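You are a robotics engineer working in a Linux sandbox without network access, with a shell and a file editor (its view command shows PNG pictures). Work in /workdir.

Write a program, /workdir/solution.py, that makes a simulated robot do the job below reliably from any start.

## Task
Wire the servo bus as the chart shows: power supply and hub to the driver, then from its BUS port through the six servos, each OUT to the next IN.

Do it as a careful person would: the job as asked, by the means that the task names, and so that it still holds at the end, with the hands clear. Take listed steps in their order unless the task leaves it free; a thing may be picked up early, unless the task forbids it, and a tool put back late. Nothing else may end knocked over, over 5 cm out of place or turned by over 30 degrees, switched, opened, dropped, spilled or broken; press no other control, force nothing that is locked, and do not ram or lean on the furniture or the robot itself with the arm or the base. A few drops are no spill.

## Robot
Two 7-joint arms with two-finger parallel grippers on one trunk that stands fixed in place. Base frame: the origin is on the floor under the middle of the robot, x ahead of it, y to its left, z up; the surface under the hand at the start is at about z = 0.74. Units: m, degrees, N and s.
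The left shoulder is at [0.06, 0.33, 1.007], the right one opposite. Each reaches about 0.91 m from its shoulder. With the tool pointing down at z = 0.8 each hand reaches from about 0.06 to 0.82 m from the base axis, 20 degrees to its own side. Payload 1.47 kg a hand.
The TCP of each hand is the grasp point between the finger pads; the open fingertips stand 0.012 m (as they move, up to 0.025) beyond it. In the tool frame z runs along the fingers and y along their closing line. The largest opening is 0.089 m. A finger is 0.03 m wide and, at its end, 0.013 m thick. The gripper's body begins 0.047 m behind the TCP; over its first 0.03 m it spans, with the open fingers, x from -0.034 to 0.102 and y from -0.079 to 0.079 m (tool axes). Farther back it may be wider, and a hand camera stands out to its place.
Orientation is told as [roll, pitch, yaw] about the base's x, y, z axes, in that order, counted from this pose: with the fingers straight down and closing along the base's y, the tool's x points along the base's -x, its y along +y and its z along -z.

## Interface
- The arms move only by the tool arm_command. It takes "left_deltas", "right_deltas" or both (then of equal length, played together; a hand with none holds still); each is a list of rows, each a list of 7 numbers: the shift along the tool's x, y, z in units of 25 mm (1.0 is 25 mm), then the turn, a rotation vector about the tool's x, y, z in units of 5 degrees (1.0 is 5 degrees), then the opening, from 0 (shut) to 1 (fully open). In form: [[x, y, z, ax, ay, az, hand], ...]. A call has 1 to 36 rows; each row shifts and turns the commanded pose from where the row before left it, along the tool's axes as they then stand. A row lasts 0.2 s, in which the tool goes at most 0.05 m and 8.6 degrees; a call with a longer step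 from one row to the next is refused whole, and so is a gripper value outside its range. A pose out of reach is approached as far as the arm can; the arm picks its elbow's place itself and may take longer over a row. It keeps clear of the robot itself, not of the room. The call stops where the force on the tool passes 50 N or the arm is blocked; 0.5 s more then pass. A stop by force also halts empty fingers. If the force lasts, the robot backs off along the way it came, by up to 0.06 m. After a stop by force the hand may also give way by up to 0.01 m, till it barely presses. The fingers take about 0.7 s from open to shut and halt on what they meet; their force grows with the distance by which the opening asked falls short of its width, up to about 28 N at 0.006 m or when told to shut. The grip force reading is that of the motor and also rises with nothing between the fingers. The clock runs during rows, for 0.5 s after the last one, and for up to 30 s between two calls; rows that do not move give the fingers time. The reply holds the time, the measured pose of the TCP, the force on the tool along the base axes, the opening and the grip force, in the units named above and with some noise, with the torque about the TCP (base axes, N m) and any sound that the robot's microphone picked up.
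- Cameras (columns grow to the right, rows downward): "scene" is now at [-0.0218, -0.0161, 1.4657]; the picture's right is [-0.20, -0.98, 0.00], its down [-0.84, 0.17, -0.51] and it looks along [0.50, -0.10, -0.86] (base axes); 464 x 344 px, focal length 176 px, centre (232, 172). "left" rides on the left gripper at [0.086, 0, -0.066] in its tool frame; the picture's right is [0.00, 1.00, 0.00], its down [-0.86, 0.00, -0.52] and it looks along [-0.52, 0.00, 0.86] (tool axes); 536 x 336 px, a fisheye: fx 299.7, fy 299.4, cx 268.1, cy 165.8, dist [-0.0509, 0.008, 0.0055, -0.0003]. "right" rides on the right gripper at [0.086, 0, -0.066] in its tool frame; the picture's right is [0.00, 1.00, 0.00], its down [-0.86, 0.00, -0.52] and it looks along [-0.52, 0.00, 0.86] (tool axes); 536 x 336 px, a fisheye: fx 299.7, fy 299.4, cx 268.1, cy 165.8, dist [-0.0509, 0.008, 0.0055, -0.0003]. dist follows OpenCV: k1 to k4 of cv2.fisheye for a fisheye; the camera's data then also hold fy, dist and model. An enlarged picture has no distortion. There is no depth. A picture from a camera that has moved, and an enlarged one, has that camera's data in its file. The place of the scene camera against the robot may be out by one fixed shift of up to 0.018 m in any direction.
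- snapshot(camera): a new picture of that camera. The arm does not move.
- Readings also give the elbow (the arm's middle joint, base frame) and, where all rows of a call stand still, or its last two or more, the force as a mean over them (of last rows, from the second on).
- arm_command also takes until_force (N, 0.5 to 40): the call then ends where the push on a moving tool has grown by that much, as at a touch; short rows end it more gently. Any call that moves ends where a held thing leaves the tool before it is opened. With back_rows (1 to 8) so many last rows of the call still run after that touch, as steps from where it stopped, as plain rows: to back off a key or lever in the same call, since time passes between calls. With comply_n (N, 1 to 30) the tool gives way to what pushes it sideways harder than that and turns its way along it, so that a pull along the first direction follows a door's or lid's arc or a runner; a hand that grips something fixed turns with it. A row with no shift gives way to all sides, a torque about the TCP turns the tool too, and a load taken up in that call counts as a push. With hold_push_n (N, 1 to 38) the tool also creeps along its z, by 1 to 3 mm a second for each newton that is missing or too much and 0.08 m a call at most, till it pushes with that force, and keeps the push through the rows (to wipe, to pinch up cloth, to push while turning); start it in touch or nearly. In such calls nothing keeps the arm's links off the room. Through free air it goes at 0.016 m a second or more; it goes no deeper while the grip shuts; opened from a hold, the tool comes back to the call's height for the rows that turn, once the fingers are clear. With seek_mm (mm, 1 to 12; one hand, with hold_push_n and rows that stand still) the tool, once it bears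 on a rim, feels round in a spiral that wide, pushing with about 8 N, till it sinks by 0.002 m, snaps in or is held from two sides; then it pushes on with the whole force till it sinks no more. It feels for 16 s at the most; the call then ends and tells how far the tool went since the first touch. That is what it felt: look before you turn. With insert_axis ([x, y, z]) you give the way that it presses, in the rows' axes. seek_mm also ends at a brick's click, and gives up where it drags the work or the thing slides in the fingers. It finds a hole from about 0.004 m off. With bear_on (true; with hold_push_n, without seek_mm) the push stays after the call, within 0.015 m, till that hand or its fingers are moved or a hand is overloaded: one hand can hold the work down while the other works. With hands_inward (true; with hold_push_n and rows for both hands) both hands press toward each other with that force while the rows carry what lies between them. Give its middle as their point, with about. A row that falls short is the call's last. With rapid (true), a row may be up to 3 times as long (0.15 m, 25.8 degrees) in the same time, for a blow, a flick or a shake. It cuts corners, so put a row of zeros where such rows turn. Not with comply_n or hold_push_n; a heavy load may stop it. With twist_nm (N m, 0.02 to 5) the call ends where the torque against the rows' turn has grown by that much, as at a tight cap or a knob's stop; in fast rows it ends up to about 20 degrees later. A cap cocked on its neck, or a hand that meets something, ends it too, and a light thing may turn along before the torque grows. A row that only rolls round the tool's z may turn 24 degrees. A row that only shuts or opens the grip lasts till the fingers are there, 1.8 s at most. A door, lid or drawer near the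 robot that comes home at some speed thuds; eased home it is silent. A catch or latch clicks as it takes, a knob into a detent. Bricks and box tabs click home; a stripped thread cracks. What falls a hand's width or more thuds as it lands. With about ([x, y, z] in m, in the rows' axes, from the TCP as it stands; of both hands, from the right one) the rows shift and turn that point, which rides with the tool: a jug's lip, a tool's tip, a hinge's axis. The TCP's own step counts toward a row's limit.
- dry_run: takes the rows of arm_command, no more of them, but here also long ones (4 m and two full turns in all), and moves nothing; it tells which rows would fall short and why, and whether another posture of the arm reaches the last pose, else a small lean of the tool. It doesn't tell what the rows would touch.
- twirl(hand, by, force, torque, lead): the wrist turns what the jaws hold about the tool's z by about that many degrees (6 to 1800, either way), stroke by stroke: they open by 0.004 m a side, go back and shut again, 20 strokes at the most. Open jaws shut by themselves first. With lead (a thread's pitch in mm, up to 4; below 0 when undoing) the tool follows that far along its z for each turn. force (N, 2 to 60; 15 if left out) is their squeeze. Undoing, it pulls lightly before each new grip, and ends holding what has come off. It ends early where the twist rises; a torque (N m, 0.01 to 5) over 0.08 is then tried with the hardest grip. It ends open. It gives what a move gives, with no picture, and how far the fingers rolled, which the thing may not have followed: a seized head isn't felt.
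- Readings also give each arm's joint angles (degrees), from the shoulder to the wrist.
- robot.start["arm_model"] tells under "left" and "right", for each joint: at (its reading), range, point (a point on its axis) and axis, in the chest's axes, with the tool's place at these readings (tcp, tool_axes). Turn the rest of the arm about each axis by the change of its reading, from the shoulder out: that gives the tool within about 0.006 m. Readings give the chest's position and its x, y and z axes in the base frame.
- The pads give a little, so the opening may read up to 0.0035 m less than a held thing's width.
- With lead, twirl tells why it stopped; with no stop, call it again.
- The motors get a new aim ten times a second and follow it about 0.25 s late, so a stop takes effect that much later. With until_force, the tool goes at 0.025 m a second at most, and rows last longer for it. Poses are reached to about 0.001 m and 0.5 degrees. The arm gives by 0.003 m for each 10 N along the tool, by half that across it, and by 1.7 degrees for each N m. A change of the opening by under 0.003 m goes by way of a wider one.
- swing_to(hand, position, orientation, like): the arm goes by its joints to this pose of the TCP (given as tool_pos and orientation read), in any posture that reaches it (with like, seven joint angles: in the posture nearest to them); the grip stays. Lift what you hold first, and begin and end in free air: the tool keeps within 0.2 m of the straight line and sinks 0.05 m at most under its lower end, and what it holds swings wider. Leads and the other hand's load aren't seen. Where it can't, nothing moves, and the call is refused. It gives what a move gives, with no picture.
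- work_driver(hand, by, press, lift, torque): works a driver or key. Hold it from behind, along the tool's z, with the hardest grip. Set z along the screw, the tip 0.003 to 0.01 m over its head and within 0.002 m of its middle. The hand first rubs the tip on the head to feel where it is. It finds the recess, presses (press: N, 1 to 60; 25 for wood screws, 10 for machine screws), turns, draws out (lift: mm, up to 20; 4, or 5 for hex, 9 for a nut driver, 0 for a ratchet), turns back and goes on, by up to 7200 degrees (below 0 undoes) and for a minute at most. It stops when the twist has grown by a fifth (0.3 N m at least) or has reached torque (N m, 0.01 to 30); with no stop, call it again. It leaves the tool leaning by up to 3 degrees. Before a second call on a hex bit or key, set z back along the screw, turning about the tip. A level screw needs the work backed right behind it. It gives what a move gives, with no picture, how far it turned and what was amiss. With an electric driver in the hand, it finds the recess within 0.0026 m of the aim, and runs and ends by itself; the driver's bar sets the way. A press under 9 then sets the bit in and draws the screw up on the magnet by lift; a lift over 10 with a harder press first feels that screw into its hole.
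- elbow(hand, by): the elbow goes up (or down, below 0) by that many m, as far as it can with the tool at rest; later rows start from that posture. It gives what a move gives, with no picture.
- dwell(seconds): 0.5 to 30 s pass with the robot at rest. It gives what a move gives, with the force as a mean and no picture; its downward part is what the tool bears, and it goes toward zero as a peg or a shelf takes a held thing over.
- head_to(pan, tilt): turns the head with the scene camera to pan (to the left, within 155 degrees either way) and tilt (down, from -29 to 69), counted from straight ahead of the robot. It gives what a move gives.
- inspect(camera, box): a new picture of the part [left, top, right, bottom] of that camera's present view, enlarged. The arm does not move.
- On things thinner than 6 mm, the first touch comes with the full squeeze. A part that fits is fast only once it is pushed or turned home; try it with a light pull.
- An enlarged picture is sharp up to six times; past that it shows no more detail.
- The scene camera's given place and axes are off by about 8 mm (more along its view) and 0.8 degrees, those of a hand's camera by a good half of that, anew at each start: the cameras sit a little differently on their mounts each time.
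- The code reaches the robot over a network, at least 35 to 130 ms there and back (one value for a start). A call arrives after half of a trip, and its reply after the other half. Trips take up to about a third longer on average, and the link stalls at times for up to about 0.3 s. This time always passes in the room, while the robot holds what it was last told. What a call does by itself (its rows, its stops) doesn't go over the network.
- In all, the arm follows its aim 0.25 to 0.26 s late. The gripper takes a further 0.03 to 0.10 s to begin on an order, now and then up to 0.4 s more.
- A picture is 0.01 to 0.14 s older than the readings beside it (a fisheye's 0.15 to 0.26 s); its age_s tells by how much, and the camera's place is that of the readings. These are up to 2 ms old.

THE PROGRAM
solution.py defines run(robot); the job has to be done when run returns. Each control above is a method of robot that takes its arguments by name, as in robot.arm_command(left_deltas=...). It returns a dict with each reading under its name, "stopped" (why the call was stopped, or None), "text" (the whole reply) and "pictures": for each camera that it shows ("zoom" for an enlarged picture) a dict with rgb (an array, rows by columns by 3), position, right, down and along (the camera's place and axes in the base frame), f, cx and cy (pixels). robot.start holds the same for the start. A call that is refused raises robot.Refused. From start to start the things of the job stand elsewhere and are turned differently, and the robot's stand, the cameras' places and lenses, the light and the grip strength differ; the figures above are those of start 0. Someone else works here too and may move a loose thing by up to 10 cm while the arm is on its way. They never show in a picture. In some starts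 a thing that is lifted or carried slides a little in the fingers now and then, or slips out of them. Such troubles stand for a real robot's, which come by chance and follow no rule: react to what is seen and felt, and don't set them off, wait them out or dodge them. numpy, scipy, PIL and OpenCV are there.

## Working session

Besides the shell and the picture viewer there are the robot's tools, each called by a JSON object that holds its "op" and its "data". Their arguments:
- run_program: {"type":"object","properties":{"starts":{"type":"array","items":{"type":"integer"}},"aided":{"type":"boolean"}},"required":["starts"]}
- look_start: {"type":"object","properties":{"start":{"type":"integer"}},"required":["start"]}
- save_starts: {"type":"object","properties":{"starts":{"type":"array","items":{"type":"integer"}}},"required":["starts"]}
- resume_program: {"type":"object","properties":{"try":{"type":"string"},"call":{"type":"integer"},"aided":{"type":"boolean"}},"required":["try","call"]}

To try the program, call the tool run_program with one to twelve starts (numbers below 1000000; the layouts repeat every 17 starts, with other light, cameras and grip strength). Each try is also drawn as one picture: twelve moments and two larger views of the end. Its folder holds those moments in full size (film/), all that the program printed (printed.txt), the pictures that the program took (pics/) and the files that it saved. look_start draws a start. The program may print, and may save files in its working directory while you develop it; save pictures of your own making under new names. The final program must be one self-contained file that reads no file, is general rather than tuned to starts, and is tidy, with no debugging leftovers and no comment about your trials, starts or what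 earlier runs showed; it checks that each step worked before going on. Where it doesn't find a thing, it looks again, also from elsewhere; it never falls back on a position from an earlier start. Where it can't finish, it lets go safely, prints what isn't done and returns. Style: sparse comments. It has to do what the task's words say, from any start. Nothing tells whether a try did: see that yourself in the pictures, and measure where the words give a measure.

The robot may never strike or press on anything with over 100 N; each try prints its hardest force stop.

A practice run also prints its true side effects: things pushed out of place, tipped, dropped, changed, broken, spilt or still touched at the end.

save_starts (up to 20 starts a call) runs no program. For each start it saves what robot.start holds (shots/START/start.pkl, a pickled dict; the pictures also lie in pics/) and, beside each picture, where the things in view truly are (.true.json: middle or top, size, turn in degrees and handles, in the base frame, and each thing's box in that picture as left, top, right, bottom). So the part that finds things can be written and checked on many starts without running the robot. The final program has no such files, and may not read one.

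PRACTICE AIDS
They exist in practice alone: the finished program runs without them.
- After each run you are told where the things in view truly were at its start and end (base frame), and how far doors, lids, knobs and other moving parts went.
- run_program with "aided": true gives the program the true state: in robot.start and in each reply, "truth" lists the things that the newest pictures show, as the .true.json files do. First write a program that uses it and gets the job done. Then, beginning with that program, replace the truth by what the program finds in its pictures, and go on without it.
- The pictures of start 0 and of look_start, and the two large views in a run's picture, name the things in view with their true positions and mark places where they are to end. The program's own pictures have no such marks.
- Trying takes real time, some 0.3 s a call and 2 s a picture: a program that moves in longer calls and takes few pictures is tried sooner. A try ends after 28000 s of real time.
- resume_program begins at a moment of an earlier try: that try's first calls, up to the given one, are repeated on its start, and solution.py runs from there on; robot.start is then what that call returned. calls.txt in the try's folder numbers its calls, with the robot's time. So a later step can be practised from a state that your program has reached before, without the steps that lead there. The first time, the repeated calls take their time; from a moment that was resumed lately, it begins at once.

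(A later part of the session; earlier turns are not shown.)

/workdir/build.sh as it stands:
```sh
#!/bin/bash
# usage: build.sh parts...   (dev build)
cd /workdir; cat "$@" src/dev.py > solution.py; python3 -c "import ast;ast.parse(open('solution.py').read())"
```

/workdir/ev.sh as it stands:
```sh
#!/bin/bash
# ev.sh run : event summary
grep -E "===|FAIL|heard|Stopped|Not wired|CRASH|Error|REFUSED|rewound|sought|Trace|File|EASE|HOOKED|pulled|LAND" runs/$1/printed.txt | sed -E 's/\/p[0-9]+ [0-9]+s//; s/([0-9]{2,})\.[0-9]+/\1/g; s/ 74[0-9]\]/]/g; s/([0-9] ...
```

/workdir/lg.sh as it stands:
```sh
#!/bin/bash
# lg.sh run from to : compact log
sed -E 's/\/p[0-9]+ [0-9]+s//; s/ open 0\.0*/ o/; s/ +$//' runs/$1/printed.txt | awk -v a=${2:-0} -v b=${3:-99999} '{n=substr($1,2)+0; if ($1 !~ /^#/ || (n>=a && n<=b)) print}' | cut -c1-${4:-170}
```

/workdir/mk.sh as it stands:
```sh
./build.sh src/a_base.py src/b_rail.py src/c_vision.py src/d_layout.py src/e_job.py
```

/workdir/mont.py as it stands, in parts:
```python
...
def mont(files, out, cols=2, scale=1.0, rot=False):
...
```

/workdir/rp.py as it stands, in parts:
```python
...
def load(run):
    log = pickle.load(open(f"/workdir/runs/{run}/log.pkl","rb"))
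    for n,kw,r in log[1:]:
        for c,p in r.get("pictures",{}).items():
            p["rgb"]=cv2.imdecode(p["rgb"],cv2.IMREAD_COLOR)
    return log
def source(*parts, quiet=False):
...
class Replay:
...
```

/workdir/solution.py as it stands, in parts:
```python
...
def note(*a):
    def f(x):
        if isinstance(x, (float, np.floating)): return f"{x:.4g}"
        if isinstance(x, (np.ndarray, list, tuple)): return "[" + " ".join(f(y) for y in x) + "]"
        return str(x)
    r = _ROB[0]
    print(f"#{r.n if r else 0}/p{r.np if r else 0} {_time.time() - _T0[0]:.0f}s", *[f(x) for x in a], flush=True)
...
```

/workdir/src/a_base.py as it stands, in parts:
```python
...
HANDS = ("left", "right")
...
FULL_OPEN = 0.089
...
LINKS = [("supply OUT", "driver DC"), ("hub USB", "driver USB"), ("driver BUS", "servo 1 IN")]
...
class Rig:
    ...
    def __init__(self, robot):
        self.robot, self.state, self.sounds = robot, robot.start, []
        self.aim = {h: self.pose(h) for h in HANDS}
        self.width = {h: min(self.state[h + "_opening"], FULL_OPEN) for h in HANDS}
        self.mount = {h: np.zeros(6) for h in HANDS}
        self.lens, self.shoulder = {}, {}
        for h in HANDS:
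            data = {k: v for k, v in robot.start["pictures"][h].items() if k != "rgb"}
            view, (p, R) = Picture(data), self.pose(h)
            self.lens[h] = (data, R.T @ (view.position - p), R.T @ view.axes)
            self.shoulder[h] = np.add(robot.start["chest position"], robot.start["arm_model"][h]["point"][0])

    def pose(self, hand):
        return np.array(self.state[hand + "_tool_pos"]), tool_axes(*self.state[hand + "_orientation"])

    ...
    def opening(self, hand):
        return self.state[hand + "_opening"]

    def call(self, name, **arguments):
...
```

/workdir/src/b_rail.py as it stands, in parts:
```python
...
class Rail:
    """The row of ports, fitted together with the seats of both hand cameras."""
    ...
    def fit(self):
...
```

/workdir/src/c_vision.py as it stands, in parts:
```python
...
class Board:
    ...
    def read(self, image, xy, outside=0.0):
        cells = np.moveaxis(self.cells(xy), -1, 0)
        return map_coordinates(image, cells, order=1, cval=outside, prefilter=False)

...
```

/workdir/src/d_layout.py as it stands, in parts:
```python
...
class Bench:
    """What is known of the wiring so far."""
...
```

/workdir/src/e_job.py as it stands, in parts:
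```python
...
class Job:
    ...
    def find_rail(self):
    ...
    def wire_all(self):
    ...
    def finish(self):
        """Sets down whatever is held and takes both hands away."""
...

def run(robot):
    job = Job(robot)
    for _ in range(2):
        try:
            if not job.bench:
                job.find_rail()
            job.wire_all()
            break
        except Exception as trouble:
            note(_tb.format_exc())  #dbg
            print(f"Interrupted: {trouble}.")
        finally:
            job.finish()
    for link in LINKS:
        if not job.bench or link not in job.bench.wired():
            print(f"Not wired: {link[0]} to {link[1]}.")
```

```bash
cd /workdir && ./ev.sh 023_start135 140; ./lg.sh 023_start135 370 700 190 | grep -v " pair " | head -150
```

```text
#52 plug [683 211] -22 -> [556 180]
#67 plug [699 253] -10 -> [532 204]
#83 plug [553 217] -8 -> [520 204]
#96 plug [706 145] -24 -> [640 84]
#112 plug [611 340] 8 -> supply OUT SNAP
#129 plug [662 253] -28 -> driver DC SNAP
#146 plug [663 100] -4 -> [592 32]
#151 LAND 0.0
#165 plug [542 223] 12 -> hub USB SNAP
#183 plug [524 114] -76 -> driver USB RW SNAP RW
#205 plug [671 32] 30 -> driver BUS SNAP
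#222 plug [694 8.6] -22 -> servo 1 IN SNAP
#240 plug [598 -55] -24 -> servo 1 OUT SNAP
#257 plug [598 -102] -82 -> servo 2 IN SNAP
#275 plug [677 -122] 0 -> servo 2 OUT SNAP
#292 plug [682 -166] -26 -> servo 3 IN SNAP
#309 plug [645 -250] -2 -> servo 3 OUT SNAP
#326 plug [655 -289] -54 -> servo 4 IN SNAP
#343 plug [622 -395] 16 -> servo 4 OUT SNAP
#361 plug [646 -389] -60 -> servo 5 IN SNAP
#387 plug [593 23] -14 -> [556 -336]
#402 plug [555 -338] 2 -> servo 6 IN SNAP
#420 plug [687 -441] -58 -> servo 5 OUT trapped True
#421 tow [687 -441] -58 at [666 -385] -73 by [-47 65]
#430 plug [680 -443] -56 -> servo 5 OUT trapped True tries 1
#431 tow [680 -443] -56 at [657 -385] -66 by [-40 55]
#442 plug [656 -411] -64 -> servo 5 OUT trapped True
#443 tow [656 -411] -64 at [641 -370] -89 by [-16 47]
#497 reseat servo 6 IN
#505 sought [8.8 1.0 0.6] None
#506 pulled -1.9 stopped in row 2 (right hand): the force on the tool changed by as much as was asked; the commanded pose now lies on the ro
#515 plug [639 -419] -74 -> servo 5 OUT trapped True RW
#518 tow [639 -419] -74 at [635 -363] 71 by [1 43] RW
#529 plug [627 -397] -98 -> servo 5 OUT trapped True RW
#532 tow [627 -397] -98 at [634 -360] 69 by [-23 45] RW
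#552 plug [596 -330] -168 -> servo 5 OUT trapped True RW
#555 tow [596 -330] -168 at [641 -381] -61 by [32 -30]
#565 plug [617 -353] 180 -> servo 5 OUT RW SNAP RW
#370 hold [-7.185 -2.314e-14 22.32] -> [-7.449 -0.8168 22.41] tilt -0.126 1.673 0.7753 covered 0
#370 rim [-0 0.1877 0.1815] 0.8592
#371 right at [0.6937 -0.3235 0.7967] [-0.1 0.6 0.2] off [0.1 -0.2 -0.2] F [0.6 -0.3 -0.1] o132
#372 heard: snap
#372 right at [0.7069 -0.323 0.7959] [-0.3 1.2 0.2] off [-9.6 0.4 -0.9] F [-1.6 0.4 -0.8] o132 stopped in row 12 (right hand): the force on the tool changed by as much as was asked; the comm
#372 pushed [9.094 0.2069 -1.442] of 7
#373 right grip 17.2 -> 17.3 0 F [-0.35 -0.08 0.07]
#374 right at [0.7048 -0.3239 0.7981] [0.2 0.7 0.3] off [0.7 -0.7 1] F [0.9 -0.7 -0.2] o173
#375 right at [0.704 -0.323 0.8505] [0.2 0.7 0.2] off [-0.3 0.4 0.3] F [-0.13 0.41 0.21] o173
#377 right at [0.5766 -0.3523 1.008] [0 15.6 -0.1] off [2.1 0.3 -0.1] F [-0.41 -0.06 0.02] o888
#380 right at [0.5353 -0.3224 1.007] [-0.1 16 -0.1] off [0.8 -0.5 -1] F [-0.09 0.42 0.23] o888
#383 right at [0.5336 -0.5018 1.007] [0 15.9 0] off [-0.9 0.1 -0.6] F [-0.03 -0.57 0.27] o888
#386 right at [0.5343 -0.1005 1.008] [0 15.9 0] off [-0.2 1.4 -0.4] F [0.01 0.22 -0.01] o888
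#387 === plug [593.2 23.62 746.2] -14 -> [556.2 -336.4 746.2] trapped False tries 0
#389 right at [0.5855 0.0255 0.8395] [0.3 -0.1 -14.1] off [-0.9 0.2 -0.7] F [0.2 0.59 0.01] o256
#390 close [592.2 23.82 746.2] -18 0.9427 fit [0.7938 -0.2325 -1.311] [-0.7805 0.08399 1.258] 0.904 covered 0 beside 0.0003701
#391 right at [0.5859 0.025 0.8324] [-0.2 -0.2 -16.5] off [-0.3 -0.6 0.2] F [-0.1 -0.4 -0.3] o227
#392 right at [0.5856 0.0258 0.7684] [-0.2 -0.2 -16.5] off [-0.6 0.2 0.2] F [0.16 0.04 -0.15] o227
#393 right grip 0 -> 13.2 28 F [-0.03 -0.12 0.1]
#396 right at [0.5486 -0.3369 0.8186] [0.1 2.2 -0.1] off [-0.9 -0.5 0.4] F [-0.1 -0.2 0.7] o132
#397 right at [0.5499 -0.3379 0.7697] [0 2.2 -0.1] off [0.4 -1.5 -0.3] F [0.11 -0.21 -0.25] o132
#398 right grip 17.2 -> 17.5 0 F [0.1 -0.34 0.08]
#399 right at [0.5491 -0.3374 0.8502] [0.3 2.1 -0.1] off [-0.5 -0.6 0] F [0.13 -0.22 0.1] o175
#401 right at [0.5721 -0.3838 1.006] [0.2 15.9 0] off [-2.4 -1.9 -1.8] F [-0.43 -0.32 0.5] o887
#402 === plug [555.2 -338.4 746.2] 2 -> servo 6 IN trapped False tries 0
#404 right at [0.5497 -0.3403 0.8405] [0.2 0.1 2.1] off [1.5 -1.7 0.3] F [0.01 0.43 -0.14] o254
#405 close [555.4 -338.6 746.2] -2 0.9233 fit [0.4207 0.1685 -1.287] [-1.011 -1.586 1.569] 0.9092 covered 0 beside 1.747
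#406 right at [0.549 -0.3387 0.8316] [0.2 0.1 -0.2] off [0.2 -0.3 -0.6] F [-0.4 0.2 -0.6] o224
#407 right at [0.548 -0.3385 0.7691] [0.2 0.1 -0.2] off [-0.8 -0.1 0.9] F [-0.2 -0.67 -0.13] o224
#408 right grip 0 -> 12.8 27.7 F [0 -0.2 -0.06]
#410 right at [0.6883 -0.4126 0.82] [0.1 2.8 -0.2] off [0.3 -0.2 1.4] F [0.1 0.1 -0.6] o128
#411 right at [0.6892 -0.4127 0.799] [0.1 2.8 -0.1] off [1.2 -0.3 0.4] F [0.04 -0.16 -0.53] o128
#412 hold [-7.813 -2.096e-14 24.17] -> [-8.605 -0.5711 24.15] tilt -1.371 2.133 0.7994 covered 0
#412 rim [-0 -0.01993 0.7649] 0.8472
#413 right at [0.6931 -0.4108 0.8004] [-0.1 0.8 0.4] off [1.3 0.9 1.1] F [-0.2 0.6 -0.2] o128
#414 heard: snap
#414 right at [0.7066 -0.4116 0.7979] [-0.1 1.8 0.3] off [-7.7 -0.2 -1.7] F [-0.4 0.5 -0.4] o128 stopped in row 13 (right hand): the force on the tool changed by as much as was asked; the co
#414 pushed [9.918 0.3114 -2.057] of 7
#415 right grip 16.8 -> 17.2 0 F [-0.1 0.26 -0.05]
#416 right at [0.7035 -0.4117 0.7976] [-0.1 1.8 0.4] off [-0.1 -0.1 -0.3] F [0 0.3 -0.6] o172
#417 right at [0.7042 -0.4113 0.8501] [-0.1 1.8 0.3] off [0.6 0.3 -0.1] F [0 0.05 0.15] o172
#419 right at [0.5737 -0.3818 1.007] [-0.1 15.9 0] off [-0.8 0.1 -0.6] F [-0.46 0.06 0.37] o886
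#420 === plug [687.2 -441.4 746.2] -58 -> servo 5 OUT trapped True tries 0
#421 === tow [687.2 -441.4 746.2] -58 at [666.7 -385.4 746.2] -73.34 by [-47 65]
#422 right at [0.6653 -0.3743 0.8151] [0.1 -9.9 -73.3] off [1.8 0.5 -0.1] F [0.24 0.01 -0.6] o156
#423 right at [0.6652 -0.3742 0.7701] [0.1 -9.9 -73.3] off [1.7 0.6 4.7] F [0.8 -0.8 1.8] o156 stopped in row 14 (right hand): the force on the tool changed by as much as was asked; the comm
#424 right grip 0 -> 0 22.4 F [-0.27 -0.2 0.29]
#425 right grip 14 -> 14.1 0.1 F [-0.06 -0.09 0.4]
#426 right at [0.6619 -0.3738 0.7706] [0.1 -9.9 -73.3] off [-0.2 0.4 0.3] F [0.6 0.5 0.5] o141
#427 right at [0.6625 -0.375 0.8498] [0.1 -9.9 -73.3] off [0.5 -0.9 -0.4] F [0.18 0.07 -0.19] o141
#429 right at [0.5732 -0.3816 1.008] [0 15.9 -0.2] off [-1.3 0.3 -0.1] F [0.03 0.16 0.04] o885
#430 === plug [680.2 -443.4 746.2] -56 -> servo 5 OUT trapped True tries 1
#431 === tow [680.2 -443.4 746.2] -56 at [657.3 -385.1 746.2] -66 by [-40 55]
#432 right at [0.6535 -0.3788 0.8144] [0 0.1 -66.1] off [-1 -0.1 -0.8] F [0.62 0.37 -0.3] o155
#433 right at [0.6549 -0.3795 0.7654] [0 0.1 -66.1] off [0.4 -0.8 2.2] F [-1 0.6 1] o155 stopped in row 14 (right hand): the force on the tool changed by as much as was asked; the commanded 
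#434 right grip 0 -> 2.4 27.9 F [-0.47 0.28 0.05]
#435 right at [0.6246 -0.3362 0.7671] [0 0.1 -66.1] off [10.1 -12.5 -1.1] F [0.6 0 0.3] o24 stopped in row 14 (right hand): the force on the tool changed by as much as was asked; the command
#436 right at [0.6332 -0.3487 0.768] [0 0.1 -66.1] off [-0 -0.2 0.6] F [0.15 -0.01 -0.11] o24
#437 right grip 14 -> 14 0 F [-0.04 -0.23 0.09]
#438 right at [0.6306 -0.349 0.7684] [0 0 -66] off [0.3 -0.3 0.3] F [1.3 0.1 0.4] o14
#439 right at [0.6308 -0.3483 0.8503] [0.1 0 -66.1] off [0.4 0.5 0.1] F [1.1 -0.69 -0.55] o14
#441 right at [0.5751 -0.3834 1.007] [-0.2 16 -0.1] off [0.6 -1.5 -0.7] F [-0.18 -0.25 0.45] o89
#442 === plug [656.2 -411.4 746.2] -64 -> servo 5 OUT trapped True tries 0
#443 === tow [656.2 -411.4 746.2] -64 at [641.3 -370.4 746.2] -89.33 by [-16 47]
#444 right at [0.6409 -0.3628 0.8164] [-0.2 0.2 -89.1] off [-0.4 0.6 1.2] F [0.53 0.09 -0.65] o154
#445 right at [0.6411 -0.363 0.7686] [-0.2 0.2 -89.1] off [-0.2 0.4 5.4] F [0.1 -1 0.8] o159 stopped in row 15 (right hand): the force on the tool changed by as much as was asked; the comman
#446 right grip 0 -> 3.1 27.4 F [-0.45 0.08 1.11]
#447 right at [0.6278 -0.3228 0.768] [0.2 0.2 -89.1] off [2.5 -6.4 -0.2] F [0.4 -0.3 -0.2] o31 stopped in row 11 (right hand): the force on the tool changed by as much as was asked; the comm
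#448 right at [0.6328 -0.338 0.7684] [0.3 0.2 -89.1] off [0.3 -1 0.3] F [-0.26 0.13 0.08] o31
#449 right grip 14 -> 14.3 0 F [0.29 -0.38 0.69]
#450 right at [0.6316 -0.3392 0.8488] [0.3 0.2 -89.1] off [-1 -1.9 -1.4] F [-0.23 -0.13 0.1] o143
#452 right at [0.5748 -0.3816 1.008] [0 16.3 -0.1] off [0.3 0.3 0.4] F [-0.34 0.11 0.1] o888
#455 right at [0.5336 -0.3191 1.006] [0 16.3 -0.1] off [-0.9 2.8 -1.5] F [-0.53 0.07 0.12] o888
#458 right at [0.5344 -0.4995 1.009] [0 15.8 -0.1] off [-0.1 2.4 1.3] F [0.07 -0.08 0.22] o888
#461 right at [0.5378 -0.1049 1.006] [-0.1 15.9 -0.2] off [3.3 -3 -1.7] F [0.16 0.34 0.11] o888
#463 right at [0.3606 -0.4005 1.101] [-0.1 0 -10.1] off [0.6 -0.5 1.2] F [-0.53 -0.79 0.18] o888
#465 left at [0.5354 0.1404 1.007] [-0.1 15.8 0.1] off [2.1 2.6 0.5] F [0.27 -0.22 0.01] o887
#468 left at [0.5349 0.3824 1.006] [-0.1 15.8 0.1] off [1.6 4.6 -1] F [0.02 0.18 -0.08] o887
#471 left at [0.685 0.3184 0.8451] [0.1 0.1 0.1] off [0.3 -0.2 -0.1] F [0.43 -0.18 -0.13] o887
#472 seat supply OUT [1.412 0.1698 -0.6647] yaw -0.1801 tilt 3.464 score 0.8049 rim 0.06805
#474 left at [0.6819 0.2393 0.8462] [-0.1 0.1 0] off [-2.6 0.7 1] F [0.03 -0.03 0.2] o887
#475 seat hub USB [0.3565 -0.05935 -0.5914] yaw -0.1199 tilt 3.082 score 0.9103 rim 0.1897
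#477 left at [0.6829 0.1326 0.8454] [-0.1 0.1 0] off [-1.3 -1 0.2] F [0.24 -0.17 0.01] o887
#478 seat driver DC [0.4317 0.05437 -0.5688] yaw 0.4144 tilt 2.964 score 0.7879 rim 0.06642
#478 seat driver USB [-0.5697 0.09349 -0.1448] yaw -0.2977 tilt 0.7543 score 0.8897 rim 0.1626
#478 seat driver BUS [0.211 0.2378 -0.8198] yaw -0.7886 tilt 4.274 score 0.9271 rim 0.1596
#480 left at [0.6837 0.0148 0.8462] [-0.2 -9.9 0] off [-0.1 1.2 1] F [0.15 -0.17 0.22] o887
#481 seat servo 1 IN [0.04258 -0.1244 -0.3814] yaw -0.8086 tilt 1.987 score 0.9121 rim 0.1609
#481 seat servo 1 OUT [0.06035 0.1648 -0.6508] yaw -0.2707 tilt 3.392 score 0.9167 rim 0.1766
#482 left at [0.3601 0.3987 1.098] [-0.1 -0.2 9.8] off [0.1 -1.3 -1.9] F [-0.71 0.06 0.29] o887
#484 right at [0.6822 -0.0737 0.8442] [-0.2 0.1 0] off [-1.3 0.7 -1] F [0.23 0.08 0.09] o888
#485 seat servo 2 OUT [0.05016 -0.4705 -0.6025] yaw -0.5081 tilt 3.14 score 0.9005 rim 0.1676
#485 seat servo 2 IN [-0.02502 -0.5923 -0.3748] yaw -0.7064 tilt 1.953 score 0.889 rim 0.1369
#487 right at [0.6831 -0.1621 0.8448] [-0.2 0.1 0] off [-0.2 0 -0.4] F [-0.07 0.02 -0.2] o888
#488 seat servo 3 OUT [-0.3034 -0.04711 -0.5423] yaw -0.4416 tilt 2.826 score 0.9055 rim 0.1614
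#488 seat servo 3 IN [-0.429 -0.08954 -0.5728] yaw -0.2901 tilt 2.985 score 0.8886 rim 0.1213
#490 right at [0.6821 -0.2501 0.8468] [-0.2 0.1 0] off [-0.9 0.3 1.6] F [-0.07 -0.3 -0.02] o888
#491 seat servo 4 IN [-0.3614 -0.2407 -0.5198] yaw -0.2997 tilt 2.708 score 0.8848 rim 0.1318
#491 seat servo 4 OUT [-0.3121 -0.2951 -0.2396] yaw -0.5168 tilt 1.248 score 0.9079 rim 0.1647
#493 right at [0.6815 -0.3249 0.8462] [0.2 0 0] off [-1.3 -0.5 1] F [0.05 -0.07 0.03] o888
#494 seat servo 5 IN [-0.4487 -0.692 -0.3331] yaw -0.395 tilt 1.735 score 0.9296 rim 0.2006
#496 right at [0.683 -0.4131 0.8447] [0.2 0 0] off [0.5 -0.7 -0.5] F [0.19 -0.29 0.01] o888
#497 seat servo 6 IN [0.5514 -4.6 0.8958] yaw -18.4 tilt -4.671 score 0.9132 rim 0.115
#497 === reseat servo 6 IN
#499 right at [0.6993 -0.4042 0.8396] [-0.1 0.2 -18.7] off [0.3 -0.4 -0.6] F [-0.2 0.51 0.01] o177
#500 right at [0.6996 -0.4041 0.832] [-0.1 0.2 -18.6] off [0.6 -0.3 -0.2] F [1.2 0.4 0.2] o177
#501 right at [0.6992 -0.4039 0.7957] [-0.1 0.1 -18.1] off [0.2 -0.1 -0.8] F [0.17 -0.04 -0.25] o177
#502 right grip 0 -> 13 27.9 F [0.13 0.59 0.05]
#503 right at [0.6977 -0.4119 0.7956] [0 0.1 0.1] off [-0 0.5 -0.9] F [0.92 2.74 0.05] o13
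#504 right at [0.7009 -0.4119 0.7963] [0 0.7 0.4] off [-10 0.5 -0.2] F [0.6 3.4 0.7] o13 stopped in row 6 (right hand): the force on the tool changed by as much as was asked; the commanded p
#504 pushed [8.723 0.6898 -0.5148] of 7
#505 sought [8.882 1.007 0.6411] None
#506 right at [0.7009 -0.4126 0.7972] [3.5 0.2 -0.3] off [6 0.1 0] F [0 1.4 0.2] o13 stopped in row 2 (right hand): the force on the tool changed by as much as was asked; the commanded pose 
#506 pulled -1.924 stopped in row 2 (right hand): the force on the tool changed by as much as was asked; the commanded pose now lies on the row's line, as far along as the tool got
#507 right grip 17 -> 17.1 0 F [-0.05 0.23 0.01]
#508 right at [0.6979 -0.4129 0.7972] [3.5 0.2 -0.3] off [0 -0.3 0] F [-0.6 0.2 -0.4] o171
#509 right at [0.6985 -0.4125 0.8509] [3.5 0.2 -0.3] off [0.6 0.2 0.7] F [0.03 -0.11 -0.06] o171
#511 right at [0.6816 -0.4134 0.8453] [-0.3 0.3 0.2] off [-0.9 -1 0.1] F [-0.24 0.01 -0.18] o887
#512 seat servo 6 IN [-0.5151 -0.09783 -0.2658] yaw -0.3784 tilt 1.385 score 0.9422 rim 0.2058
#514 right at [0.5757 -0.3824 1.008] [0.1 16 0.1] off [1.2 -0.5 0.1] F [-0.71 -0.24 0.33] o887
#515 === plug [639.2 -419.4 746.2] -74 -> servo 5 OUT trapped True tries 0
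#516 right at [0.3603 -0.3995 1.099] [0 -0.1 -10.1] off [0.3 0.5 -0.7] F [-0.71 -0.14 0.09] o887
#517 rewound right -1 [-77.3 -48.3 38.3 122.7 28 97.9 124.6]
#518 === tow [639.2 -419.4 746.2] -74 at [635.6 -363.4 746.2] 71.66 by [1 43]
#519 right at [0.6334 -0.3711 0.8143] [0.2 0.4 72] off [0 -1.1 -0.9] F [-0.05 -0.09 -0.11] o159
#520 right at [0.6334 -0.3702 0.7686] [0.2 0.4 72] off [0 -0.2 5.4] F [0.7 -0.5 1] o159 stopped in row 14 (right hand): the force on the tool changed by as much as was asked; the commanded p
#521 right grip 0 -> 2.7 27.9 F [0.12 0.16 0.36]
#522 right at [0.6344 -0.3273 0.7683] [-0.1 0.1 71.7] off [0 -0.3 0.1] F [1.15 -1.05 0.59] o27
#523 right grip 14 -> 13.7 0.1 F [1.02 -1.13 0.93]
#524 right at [0.6346 -0.3273 0.8499] [-0.1 0.1 71.7] off [0.2 -0.2 -0.3] F [0.38 -0.14 0.3] o137
#525 right at [0.3598 -0.3996 1.1] [0 -0.1 9.7] off [-0.2 0.4 -0.4] F [-0.52 0 0.2] o888
#526 rewound right 1 [37.7 -42.1 -32.5 123.7 -21.1 93.2 -158.9]
#528 right at [0.5729 -0.383 1.008] [-0.1 16.3 0] off [-1.6 -1.1 0.3] F [0.36 -0.09 -0.02] o888
#529 === plug [627.2 -397.4 746.2] -98 -> servo 5 OUT trapped True tries 0
#530 right at [0.3612 -0.4015 1.101] [-0.1 0.1 -9.9] off [1.2 -1.5 1.3] F [-0.92 -0.33 0.07] o888
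#531 rewound right -1 [-76.3 -47.5 38.1 122.4 27.2 97.5 125.3]
#532 === tow [627.2 -397.4 746.2] -98 at [634.7 -360.3 746.2] 69.53 by [-23 45]
#533 right at [0.6335 -0.367 0.814] [-0.3 0 69.7] off [1.2 -0.2 -1.2] F [0.59 0.03 -0.08] o165
#534 right at [0.6343 -0.368 0.7687] [-0.4 0 69.6] off [2 -1.2 5.5] F [-0.4 -0.2 2.6] o165 stopped in row 14 (right hand): the force on the tool changed by as much as was asked; the commande
#535 right grip 0 -> 6.3 27 F [0.88 -0.28 1.37]
#536 right at [0.6086 -0.3215 0.7684] [0 -0.2 69.6] off [-0.7 0.3 0.2] F [0.56 -0.71 0.62] o63
#537 right grip 14 -> 13.4 0 F [-0.51 0.2 2.18]
#538 right at [0.6091 -0.3223 0.8486] [0 -0.2 69.6] off [0 -0.6 -1.6] F [-0.52 -0.11 -0.3] o139
#539 right at [0.3608 -0.399 1.098] [-0.3 0 10] off [0.8 1 -2.2] F [-0.52 0.03 0.57] o888
#540 rewound right 1 [37.8 -41.9 -32.7 123.5 -21 93.2 -158.9]
#542 right at [0.5742 -0.3808 1.007] [-0.3 15.8 0.1] off [-0.3 1.1 -0.6] F [0.76 -0.13 0.22] o888
#545 right at [0.5332 -0.3207 1.008] [0 16.2 0.2] off [-1.3 1.2 -0] F [-0.11 0.44 -0.32] o888
#548 right at [0.5351 -0.5027 1.007] [-0.2 16.1 -0.1] off [0.6 -0.8 -0.9] F [-0.17 -0.29 0.01] o888
#551 right at [0.5363 -0.1039 1.008] [-0.1 16.1 -0.1] off [1.8 -2 -0.1] F [-0.16 0.36 -0.21] o888
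#552 === plug [596.2 -330.4 746.2] -168 -> servo 5 OUT trapped True tries 0
```

```bash
cd /workdir && cat src/stress.py; cat st.py | head -40; ls runs/023_start135 | head -20; sed -n 1,30p src/c_vision.py
```

```text
_RNG = [None]
def _rng(job):
    if _RNG[0] is None:
        _RNG[0] = np.random.default_rng(int(abs(job.rail.origin[0] * 1e7)) % 100000)
        job._pull_after = LINKS[_RNG[0].integers(2, 8)]
    return _RNG[0]
_carry, _wire = Job.carry, Job.wire
def _carry2(self, hand, hold, goal, height=HIGH_CARRY):
    r, rig = _rng(self), self.rig
    if rig.opening(hand) > 0.006 and r.random() < 0.14:
        up, across, last = self.carry_route(rig.aim[hand], hold, goal, height); t = min(r.uniform(0, 1.25), 1)
        mid = (up[0] + t * (across[0] - up[0]), up[1] @ turn(t * rotvec_of(up[1].T @ across[1])))
        rig.follow({hand: [up, mid]}, step=0.005, settle=0, until_force=4)
        note("=== INJECT drop", round(t, 2))
        rig.grip(hand, 0.03); rig.call("dwell", seconds=1.0); rig.grip(hand, 0.0)
        return False
    return _carry(self, hand, hold, goal, height)
def _wire2(self, link):
    _wire(self, link); r = _rng(self)
    if link == self._pull_after:
        self._pull_after = None
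        name = sorted(self.bench.seated)[r.integers(len(self.bench.seated))]
        note("=== INJECT pull", name)
        hand, hold = self.grip_seated(self.bench.in_port(name))
        if hold:
            self.back_out(hand, hold, self.rail.port(name)); self.let_go(hand); self.withdraw(hand); self.view = None
Job.carry, Job.wire = _carry2, _wire2
import re,sys,glob,pickle,numpy as np
for r in sorted(glob.glob(f"runs/{sys.argv[1]}_*")):
    T=open(r+"/printed.txt").read().split("\n"); out=[]
    for l in T:
        m=re.match(r"#(\d+)/.* hold \[(.*)\] -> \[(.*)\] tilt (\S+) (\S+) (\S+) covered (\S+)",l)
        if m:
            d=np.array(m[3].split(),float)-np.array(m[2].split(),float); dt=float(m[5])-float(m[4])
            if np.linalg.norm(d)>2.2 or abs(dt)>8 or float(m[6])<0.65: out.append(f"#{m[1]} d{d.round(1).tolist()} dt {dt:.0f} s {float(m[6]):.2f}")
        m=re.match(r"#(\d+)/.* pushed \[(.*)\] of",l)
        if m:
            d=np.array(m[2].split(),float)
            if abs(d[1])>1.5 or abs(d[2])>2.2: out.append(f"#{m[1]} push {d.round(1).tolist()}")
        m=re.match(r"#(\d+)/.* seat (.*) \[(.*)\] yaw (\S+) tilt (\S+) score (\S+)",l)
        if m and (abs(float(m[4]))>3 or float(m[3].split()[0])>2.2 or float(m[6])<0.7): out.append(f"#{m[1]} seat {m[2]} gap {float(m[3].split()[0]):.1f} yaw {float(m[4]):.0f} s {float(m[6]):.2f}")
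    log=pickle.load(open(r+"/log.pkl","rb")); k=0; F=[]
    for n,kw,rep in log[1:]:
        if "refused" in rep: continue
        k+=1
        if "left_ft_force" in rep and kw.get("until_force")!=15:
            f=max(np.linalg.norm(rep[h+"_ft_force"]) for h in ("left","right"))
            if f>6 and not(log[k-1][1].get("until_force")==15): F.append(f"#{k}:{f:.0f}N")
    print(r[5:],"; ".join(out),"|"," ".join(F[:12]))
calls.txt
d0052_board.jpg
d0055_fit.jpg
d0060_fit.jpg
d0067_board.jpg
d0070_fit.jpg
d0076_fit.jpg
d0083_board.jpg
d0086_fit.jpg
d0096_board.jpg
d0099_fit.jpg
d0105_fit.jpg
d0112_board.jpg
d0115_fit.jpg
d0121_fit.jpg
d0129_board.jpg
d0132_fit.jpg
d0138_fit.jpg
d0146_board.jpg
d0149_fit.jpg


def ramp(x, low, high):
    return np.clip((x - low) / (high - low), 0, 1).astype(np.float32)


def ring(x, width, height, radius):
    corners = [(1, 1), (-1, 1), (-1, -1), (1, -1)]
    return [[x, sy * (width / 2 - radius) + radius * np.cos(a), sz * (height / 2 - radius) + radius * np.sin(a)]
            for k, (sy, sz) in enumerate(corners) for a in np.radians(90 * k + np.array([0, 30, 60, 90]))]


def disc(x, radius):
    return ring(x, 2 * radius, 2 * radius, radius)


def plug_parts(kind):
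    """Nose, body, strain relief and cable stub as convex point sets: x along the plug, from the body's middle."""
    (w, h, r), (length, *nose) = BODIES[kind], NOSES[kind]
    half, edge = BODY_LENGTH / 2, 0.5 * r
    body = [ring(s * (half - edge), w, h, r) + ring(s * half, w - 2 * edge, h - 2 * edge, r - edge) for s in (-1, 1)]
    return [np.array(ring(half, *nose) + ring(half + length, *nose)), np.vstack(body),
            np.array(disc(-half, 0.0041) + disc(-TAIL, 0.0026)), np.array(disc(-TAIL, 0.0018) + disc(-TAIL - 0.005, 0.0018))]


PARTS = {kind: plug_parts(kind) for kind in BODIES}


class Plug:
    def __init__(self, kind, p, R, score=0.0, port=None):
```

```bash
cd /workdir && cat > mkres.py <<'E'
"""mkres.py run nlinks cap [extra seated...] : practice build that takes over a resumed try with the rail as calibrated in `run`"""
import sys, pickle, base64, os, numpy as np, rp
run, n, cap = sys.argv[1], int(sys.argv[2]), int(sys.argv[3])
cache=f"tmp/rail_{run}.pkl"
if not os.path.exists(cache):
    S = rp.source("a_base","b_rail","c_vision","d_layout","e_job", quiet=True)
    log = rp.load(run); job = S.Job(rp.Replay(log)); job.find_rail(); r = job.rail
    st = dict(log[0][2]); st["pictures"] = {c: dict(p, rgb=p["rgb"].shape) for c, p in st["pictures"].items()}
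    pickle.dump((st, r.guess, r.origin, r.yaw, r.slack, r.felt, job.rig.mount), open(cache,"wb"))
blob = base64.b64encode(open(cache,"rb").read()).decode()
open("src/z_resume.py","w").write(f'''

def run(robot):
    import pickle, base64
    st, guess, origin, yaw, slack, felt, mount = pickle.loads(base64.b64decode("{blob}"))
    for p in st["pictures"].values(): p["rgb"] = np.zeros(p["rgb"], np.uint8)
    robot.start = st
    job = Job(robot); rig = job.rig
    rig.call("dwell", seconds=0.5)
    rig.aim = {{h: rig.pose(h) for h in HANDS}}; rig.mount = mount
    rig.width = {{h: min(rig.opening(h), FULL_OPEN) for h in HANDS}}
    job.rail = Rail(rig, guess); job.rail.origin, job.rail.yaw, job.rail.slack, job.rail.felt = origin, yaw, slack, felt
    job.bench = Bench(job.rail); job.bench.seated = {{n for link in LINKS[:{n}] for n in link}} | set({sys.argv[4:]!r}); job.bench.tested = set(job.bench.seated)
    job.active = min(HANDS, key=lambda h: rig.pose(h)[0][2])
    note("origin", origin * 1000, felt)
    try:
        job.wire_all()
    finally:
        job.finish()
''')
os.system("./build.sh src/a_base.py src/b_rail.py src/c_vision.py src/d_layout.py src/e_job.py src/z_resume.py")
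s=open("solution.py").read()
import re
open("solution.py","w").write(re.sub(r"\n_CAP = \d+", f"\n_CAP = {cap}", s))
E
python3 mkres.py 023_start135 7 70 && ls -la solution.py
```

```text
-rw-r--r-- 1 agent agent 98637 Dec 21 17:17 solution.py
```

{"op": "resume_program", "data": {"try": "022_start135", "call": 387}}

```text
start 135: the program ran to its end; ended at 908 s after 72 calls; force stops 0; side effects: none; picture: runs/024_start135/film.png
truly, at the start (base frame, m): power lead middle [0.529, 0.306, 0.743]; power plug middle [0.612, 0.343, 0.746], turned -81.0 degrees; power plug middle [0.619, 0.295, 0.746], turned -81.0 degrees; usb lead middle [0.609, 0.257, 0.742]; usb plug middle [0.703, 0.256, 0.746], turned -114.0 degrees; usb plug middle [0.684, 0.213, 0.746], turned -114.0 degrees; servo lead middle [0.633, 0.154, 0.743]; servo plug middle [0.706, 0.147, 0.746], turned -114.0 degrees; servo plug middle [0.686, 0.103, 0.746], turned -114.0 degrees; servo lead middle [0.622, -0.017, 0.743]; servo plug middle [0.67, 0.035, 0.746], turned -59.0 degrees; servo plug middle [0.695, -0.006, 0.746], turned -59.0 degrees; servo lead middle [0.525, -0.048, 0.743]; servo plug middle [0.598, -0.053, 0.746], turned -113.0 degrees; servo plug middle [0.579, -0.097, 0.746], turned -113.0 degrees; servo lead middle [0.608, -0.143, 0.743]
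truly, at the end (base frame, m): power lead middle [0.634, 0.247, 0.76]; power plug middle [0.714, 0.32, 0.774], turned -90.0 degrees; power plug middle [0.714, 0.175, 0.775], turned -90.0 degrees; usb lead middle [0.441, 0.162, 0.742]; usb plug middle [0.455, 0.287, 0.746], turned -21.0 degrees; usb plug middle [0.545, 0.131, 0.746], turned -74.0 degrees; servo lead middle [0.482, 0.316, 0.743]; servo plug middle [0.53, 0.276, 0.746], turned -123.0 degrees; servo plug middle [0.545, 0.286, 0.746], turned -104.0 degrees; servo lead middle [0.644, 0.066, 0.769]; servo plug middle [0.712, 0.094, 0.774], turned -90.0 degrees; servo plug middle [0.712, 0.029, 0.774], turned -91.0 degrees; servo lead middle [0.638, -0.04, 0.755]; servo plug middle [0.7, -0.008, 0.746], turned -86.0 degrees; servo plug middle [0.712, -0.059, 0.774], turned -91.0 degrees; servo lead middle [0.642, -0.112, 0.766]
```

```bash
cd /workdir && python3 - <<'E'
import cv2,numpy as np
im=cv2.imread("runs/022_start135/film.png"); print(im.shape)
a=cv2.resize(im[855:935,860:960],None,fx=6,fy=6,interpolation=cv2.INTER_CUBIC)
b=cv2.resize(im[745:805,380:455],None,fx=8,fy=8,interpolation=cv2.INTER_CUBIC)
top=np.hstack([a,b])
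row=[cv2.resize(im[270:320,x:x+130],None,fx=400/130,fy=400/130,interpolation=cv2.INTER_CUBIC) for x in (110,430,750)]
cv2.imwrite("tmp/m.jpg",np.vstack([top,np.hstack(row)]))
E
```

```text
(1000, 1280, 3)
```

View /workdir/tmp/m.jpg

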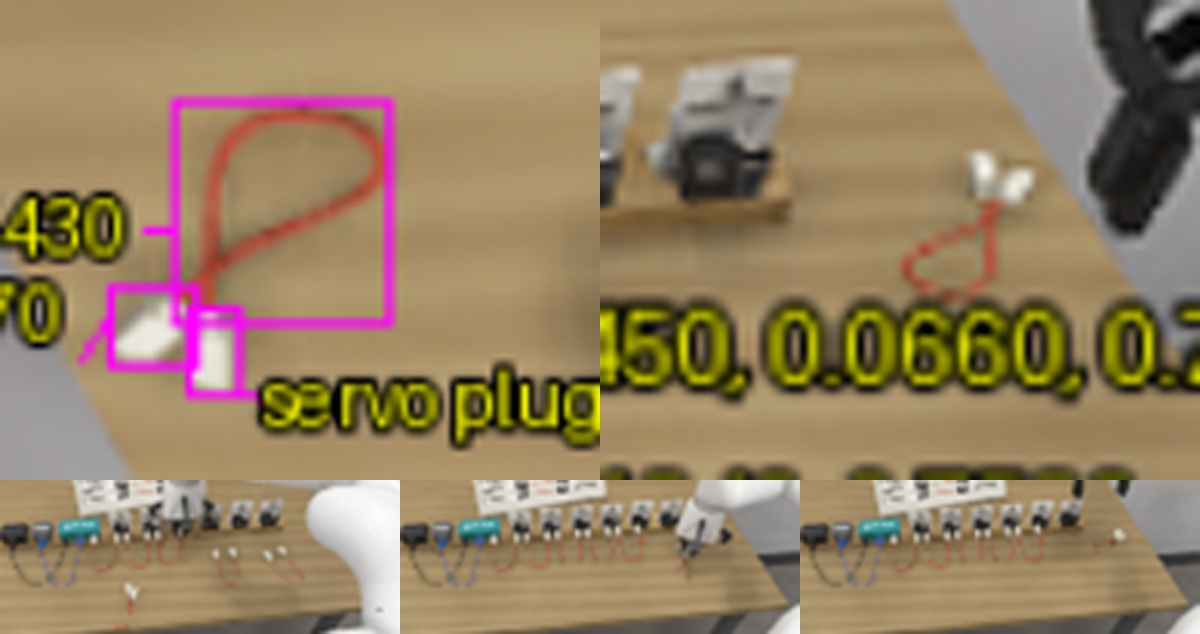

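```bash
cd /workdir && ./final.sh >/dev/null; cat mont.py; python3 - <<'E'
import cv2
from mont import mont
ims=[]
for n in (96,112,146,165,205,387):
    im=cv2.imread(f"runs/023_start135/d{n:04d}_board.jpg"); cv2.putText(im,str(n),(5,380),0,0.7,(0,255,255),2); ims.append(im)
mont(ims,"tmp/m.jpg",3)
E
```

```text
import sys, cv2, numpy as np
def mont(files, out, cols=2, scale=1.0, rot=False):
    ims=[cv2.imread(f) if isinstance(f,str) else f for f in files]
    if rot: ims=[i[::-1,::-1].copy() for i in ims]
    ims=[cv2.resize(i,None,fx=scale,fy=scale,interpolation=cv2.INTER_CUBIC) for i in ims]
    h=max(i.shape[0] for i in ims); w=max(i.shape[1] for i in ims)
    rows=(len(ims)+cols-1)//cols
    M=np.zeros((rows*h,cols*w,3),np.uint8)
    for k,i in enumerate(ims):
        M[k//cols*h:k//cols*h+i.shape[0],k%cols*w:k%cols*w+i.shape[1]]=i
    cv2.imwrite(out,M)
if __name__=='__main__':
    mont(sys.argv[5:],sys.argv[1],int(sys.argv[2]),float(sys.argv[3]),int(sys.argv[4]))
```

View /workdir/tmp/m.jpg

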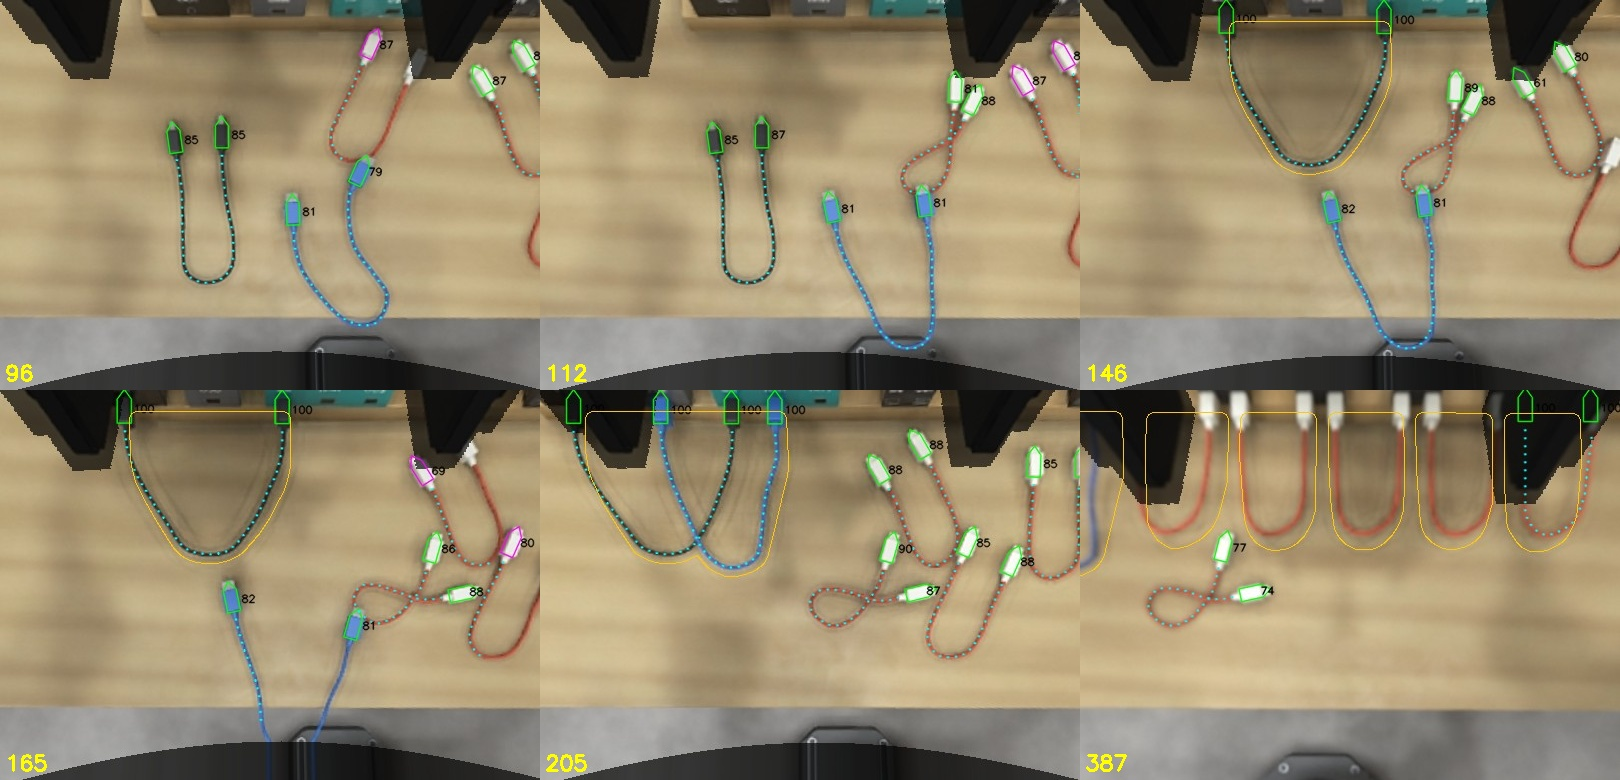

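```bash
cd /workdir && for f in runs/01[3-9]*/printed.txt runs/02[03]*/printed.txt; do grep -E "LAND|shoved|FAIL take|=== plug" $f | sed -E 's/\/p[0-9]+ [0-9]+s//' | awk -v f=$(basename $(dirname $f)) '/=== plug/{if(s!="")print f,s; s=""; next} /LAND/{s=s" "$1" L"$3*1000; next} /shoved/{s=s" s"int($3)"("substr($4,1,4)")"; next} /FAIL/{if(s!="")s=s" FAIL"} END{if(s!="")print f,s}'; done | head -70
```

```text
014_start10  #224 L-12
014_start10  #358 L-12
014_start10  #376 L14
014_start10  #433 L26 #435 L-32
014_start10  #453 L-12
014_start11  #293 L-12
014_start15  #161 L-22
014_start15  #372 L14
014_start3  #82 L-12
014_start3  #178 L14
014_start3  #286 L26
014_start8  #131 L14
014_start9  #129 L-12
015_start17  #412 L-12 s0(0.84)
015_start22  #387 L-12 s1(0.87)
015_start23  #385 L-12 s0(0.82)
015_start27  #137 L-12 FAIL
015_start31  #276 L-12 s1(0.79) s0(0.80)
015_start32  #95 L26 #97 L-32 #99 L14 FAIL
015_start32  #117 L26 #119 L14 #121 L-12 FAIL
015_start32  #192 L-12 s1(0.83) s0(0.83)
015_start32  #216 L-12 #218 L14 s0(0.81)
015_start32  #398 L14 s0(0.79)
015_start33  #167 L-22 #169 L-32 s-4(0.45) s-6(0.45) s-5(0.46) FAIL
015_start33  #187 L-32 #189 L-22 #191 L-12 FAIL
015_start33  #212 L26 FAIL
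015_start33  #234 L26 s-1(0.82) s-1(0.82)
015_start33  #439 L26 s0(0.82)
015_start33  #459 L14 s1(0.86) s0(0.84)
016_start28  #347 L-12 s0(0.82)
016_start35  #146 L-22 #148 L-12 #150 L-32 s-3(0.53) s-2(0.54) s0(0.52) FAIL
016_start35  #194 L-12 s0(0.77)
016_start36  #430 L-12 #432 L14 #434 L-22 FAIL
016_start37  #97 L14 s0(0.79)
016_start37  #202 L26 s0(0.85)
016_start37  #221 L26 #223 L-32 s0(0.81)
016_start37  #259 L-12 s0(0.84)
016_start37  #283 L-12 s0(0.84)
016_start38  #144 L-12 s0(0.78)
016_start39  #445 L-12 s0(0.86)
016_start40  #277 L-12 s3(0.80) s3(0.80) s2(0.80) FAIL
019_start36  #371 L14 s1(0.84)
020_start47  #234 L26 s1(0.83)
020_start49  #351 L14 s0(0.78)
020_start54  #85 L-12 s0(0.81)
020_start54  #163 L14 s0(0.84)
020_start54  #182 L-12 s0(0.81)
020_start56  #149 L14 s0(0.83)
020_start57  #383 L-12 s0(0.84)
023_start135  #151 L26 s1(0.85)
```

```bash
cd /workdir && ./lg.sh 023_start135 146 164 200 | grep -v " pair "; ls runs/023_start135/d01[45]*; python3 - <<'E'
import cv2,glob
from mont import mont
fs=sorted(glob.glob("runs/023_start135/d01[45]*fit.jpg"))
mont(fs,"tmp/m.jpg",3,0.8)
E
```

```text
#146 === plug [663.2 100.1 746.2] -4 -> [592.2 32.12 746.2] trapped False tries 0
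#148 left at [0.6591 0.1006 0.8402] [-0.1 -0.2 -4] off [2.9 -0 0] F [0.37 -0.53 0.09] o253
#149 close [663.8 101.5 746.2] -4 0.9246 fit [0.04831 0.04389 -1.595] [-0.2624 -1.252 1.179] 0.9383 covered 0 beside 260.5
#150 left at [0.657 0.1027 0.8326] [0 -0.1 -2.7] off [0.2 0.8 0.4] F [-0.1 -0.4 -0.5] o198
#151 left at [0.6567 0.102 0.7772] [-0.1 0 -2.7] off [-0.1 0.1 7.2] F [-1 -0.1 1.9] o198 stopped in row 14 (left hand): the force on the tool changed by as much as was asked; the commanded pose now li
#151 LAND 0.026
#152 left at [0.6835 0.1007 0.7873] [-0.1 -0.1 -2.7] off [0.7 0.1 0.1] F [0.1 0.2 0] o198
#153 left at [0.6831 0.1001 0.7703] [-0.1 -0.1 -2.7] off [0.3 -0.5 0.3] F [0.87 -0.55 1.28] o198
#154 left at [0.657 0.1019 0.7695] [0 -0.1 -2.7] off [0.2 -0 -0.6] F [-0.12 0.22 -0.13] o198
#155 shoved 1.27 0.8546
#156 left grip 0 -> 13.2 28.3 F [-0.01 -0.29 -0.01]
#157 left at [0.6572 0.1013 0.7856] [-0.1 -0.1 -2.7] off [0.3 -0.6 -0.3] F [-0.13 -0.08 -0.19] o132
#158 hold [-8.134 6.041e-15 24.81] -> [-8.035 -0.929 24.96] tilt -3.75 -0.6261 0.8175 covered 0
#159 left at [0.5839 0.0327 0.7898] [0.1 0.2 -0.2] off [-0.4 -0.4 0.6] F [0 -0.7 0.1] o13
#160 left at [0.5838 0.0332 0.7713] [0 0.2 -0.2] off [-0.5 0.1 0.1] F [-0.16 0.08 -0.29] o13
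#161 left grip 17 -> 17.3 0.7 F [0.24 -0.03 -0.03]
#162 left at [0.5857 0.0329 0.8497] [0.1 0.7 -0.2] off [1.5 -0.2 -0.5] F [-0.08 -0.09 0.07] o173
#164 left at [0.5741 0.1843 1.004] [-0.1 15.8 0.2] off [0.8 -2 -2.6] F [-0.33 0.54 0.75] o89

runs/023_start135/d0146_board.jpg
runs/023_start135/d0149_fit.jpg
runs/023_start135/d0155_fit.jpg
runs/023_start135/d0158_fit.jpg
```

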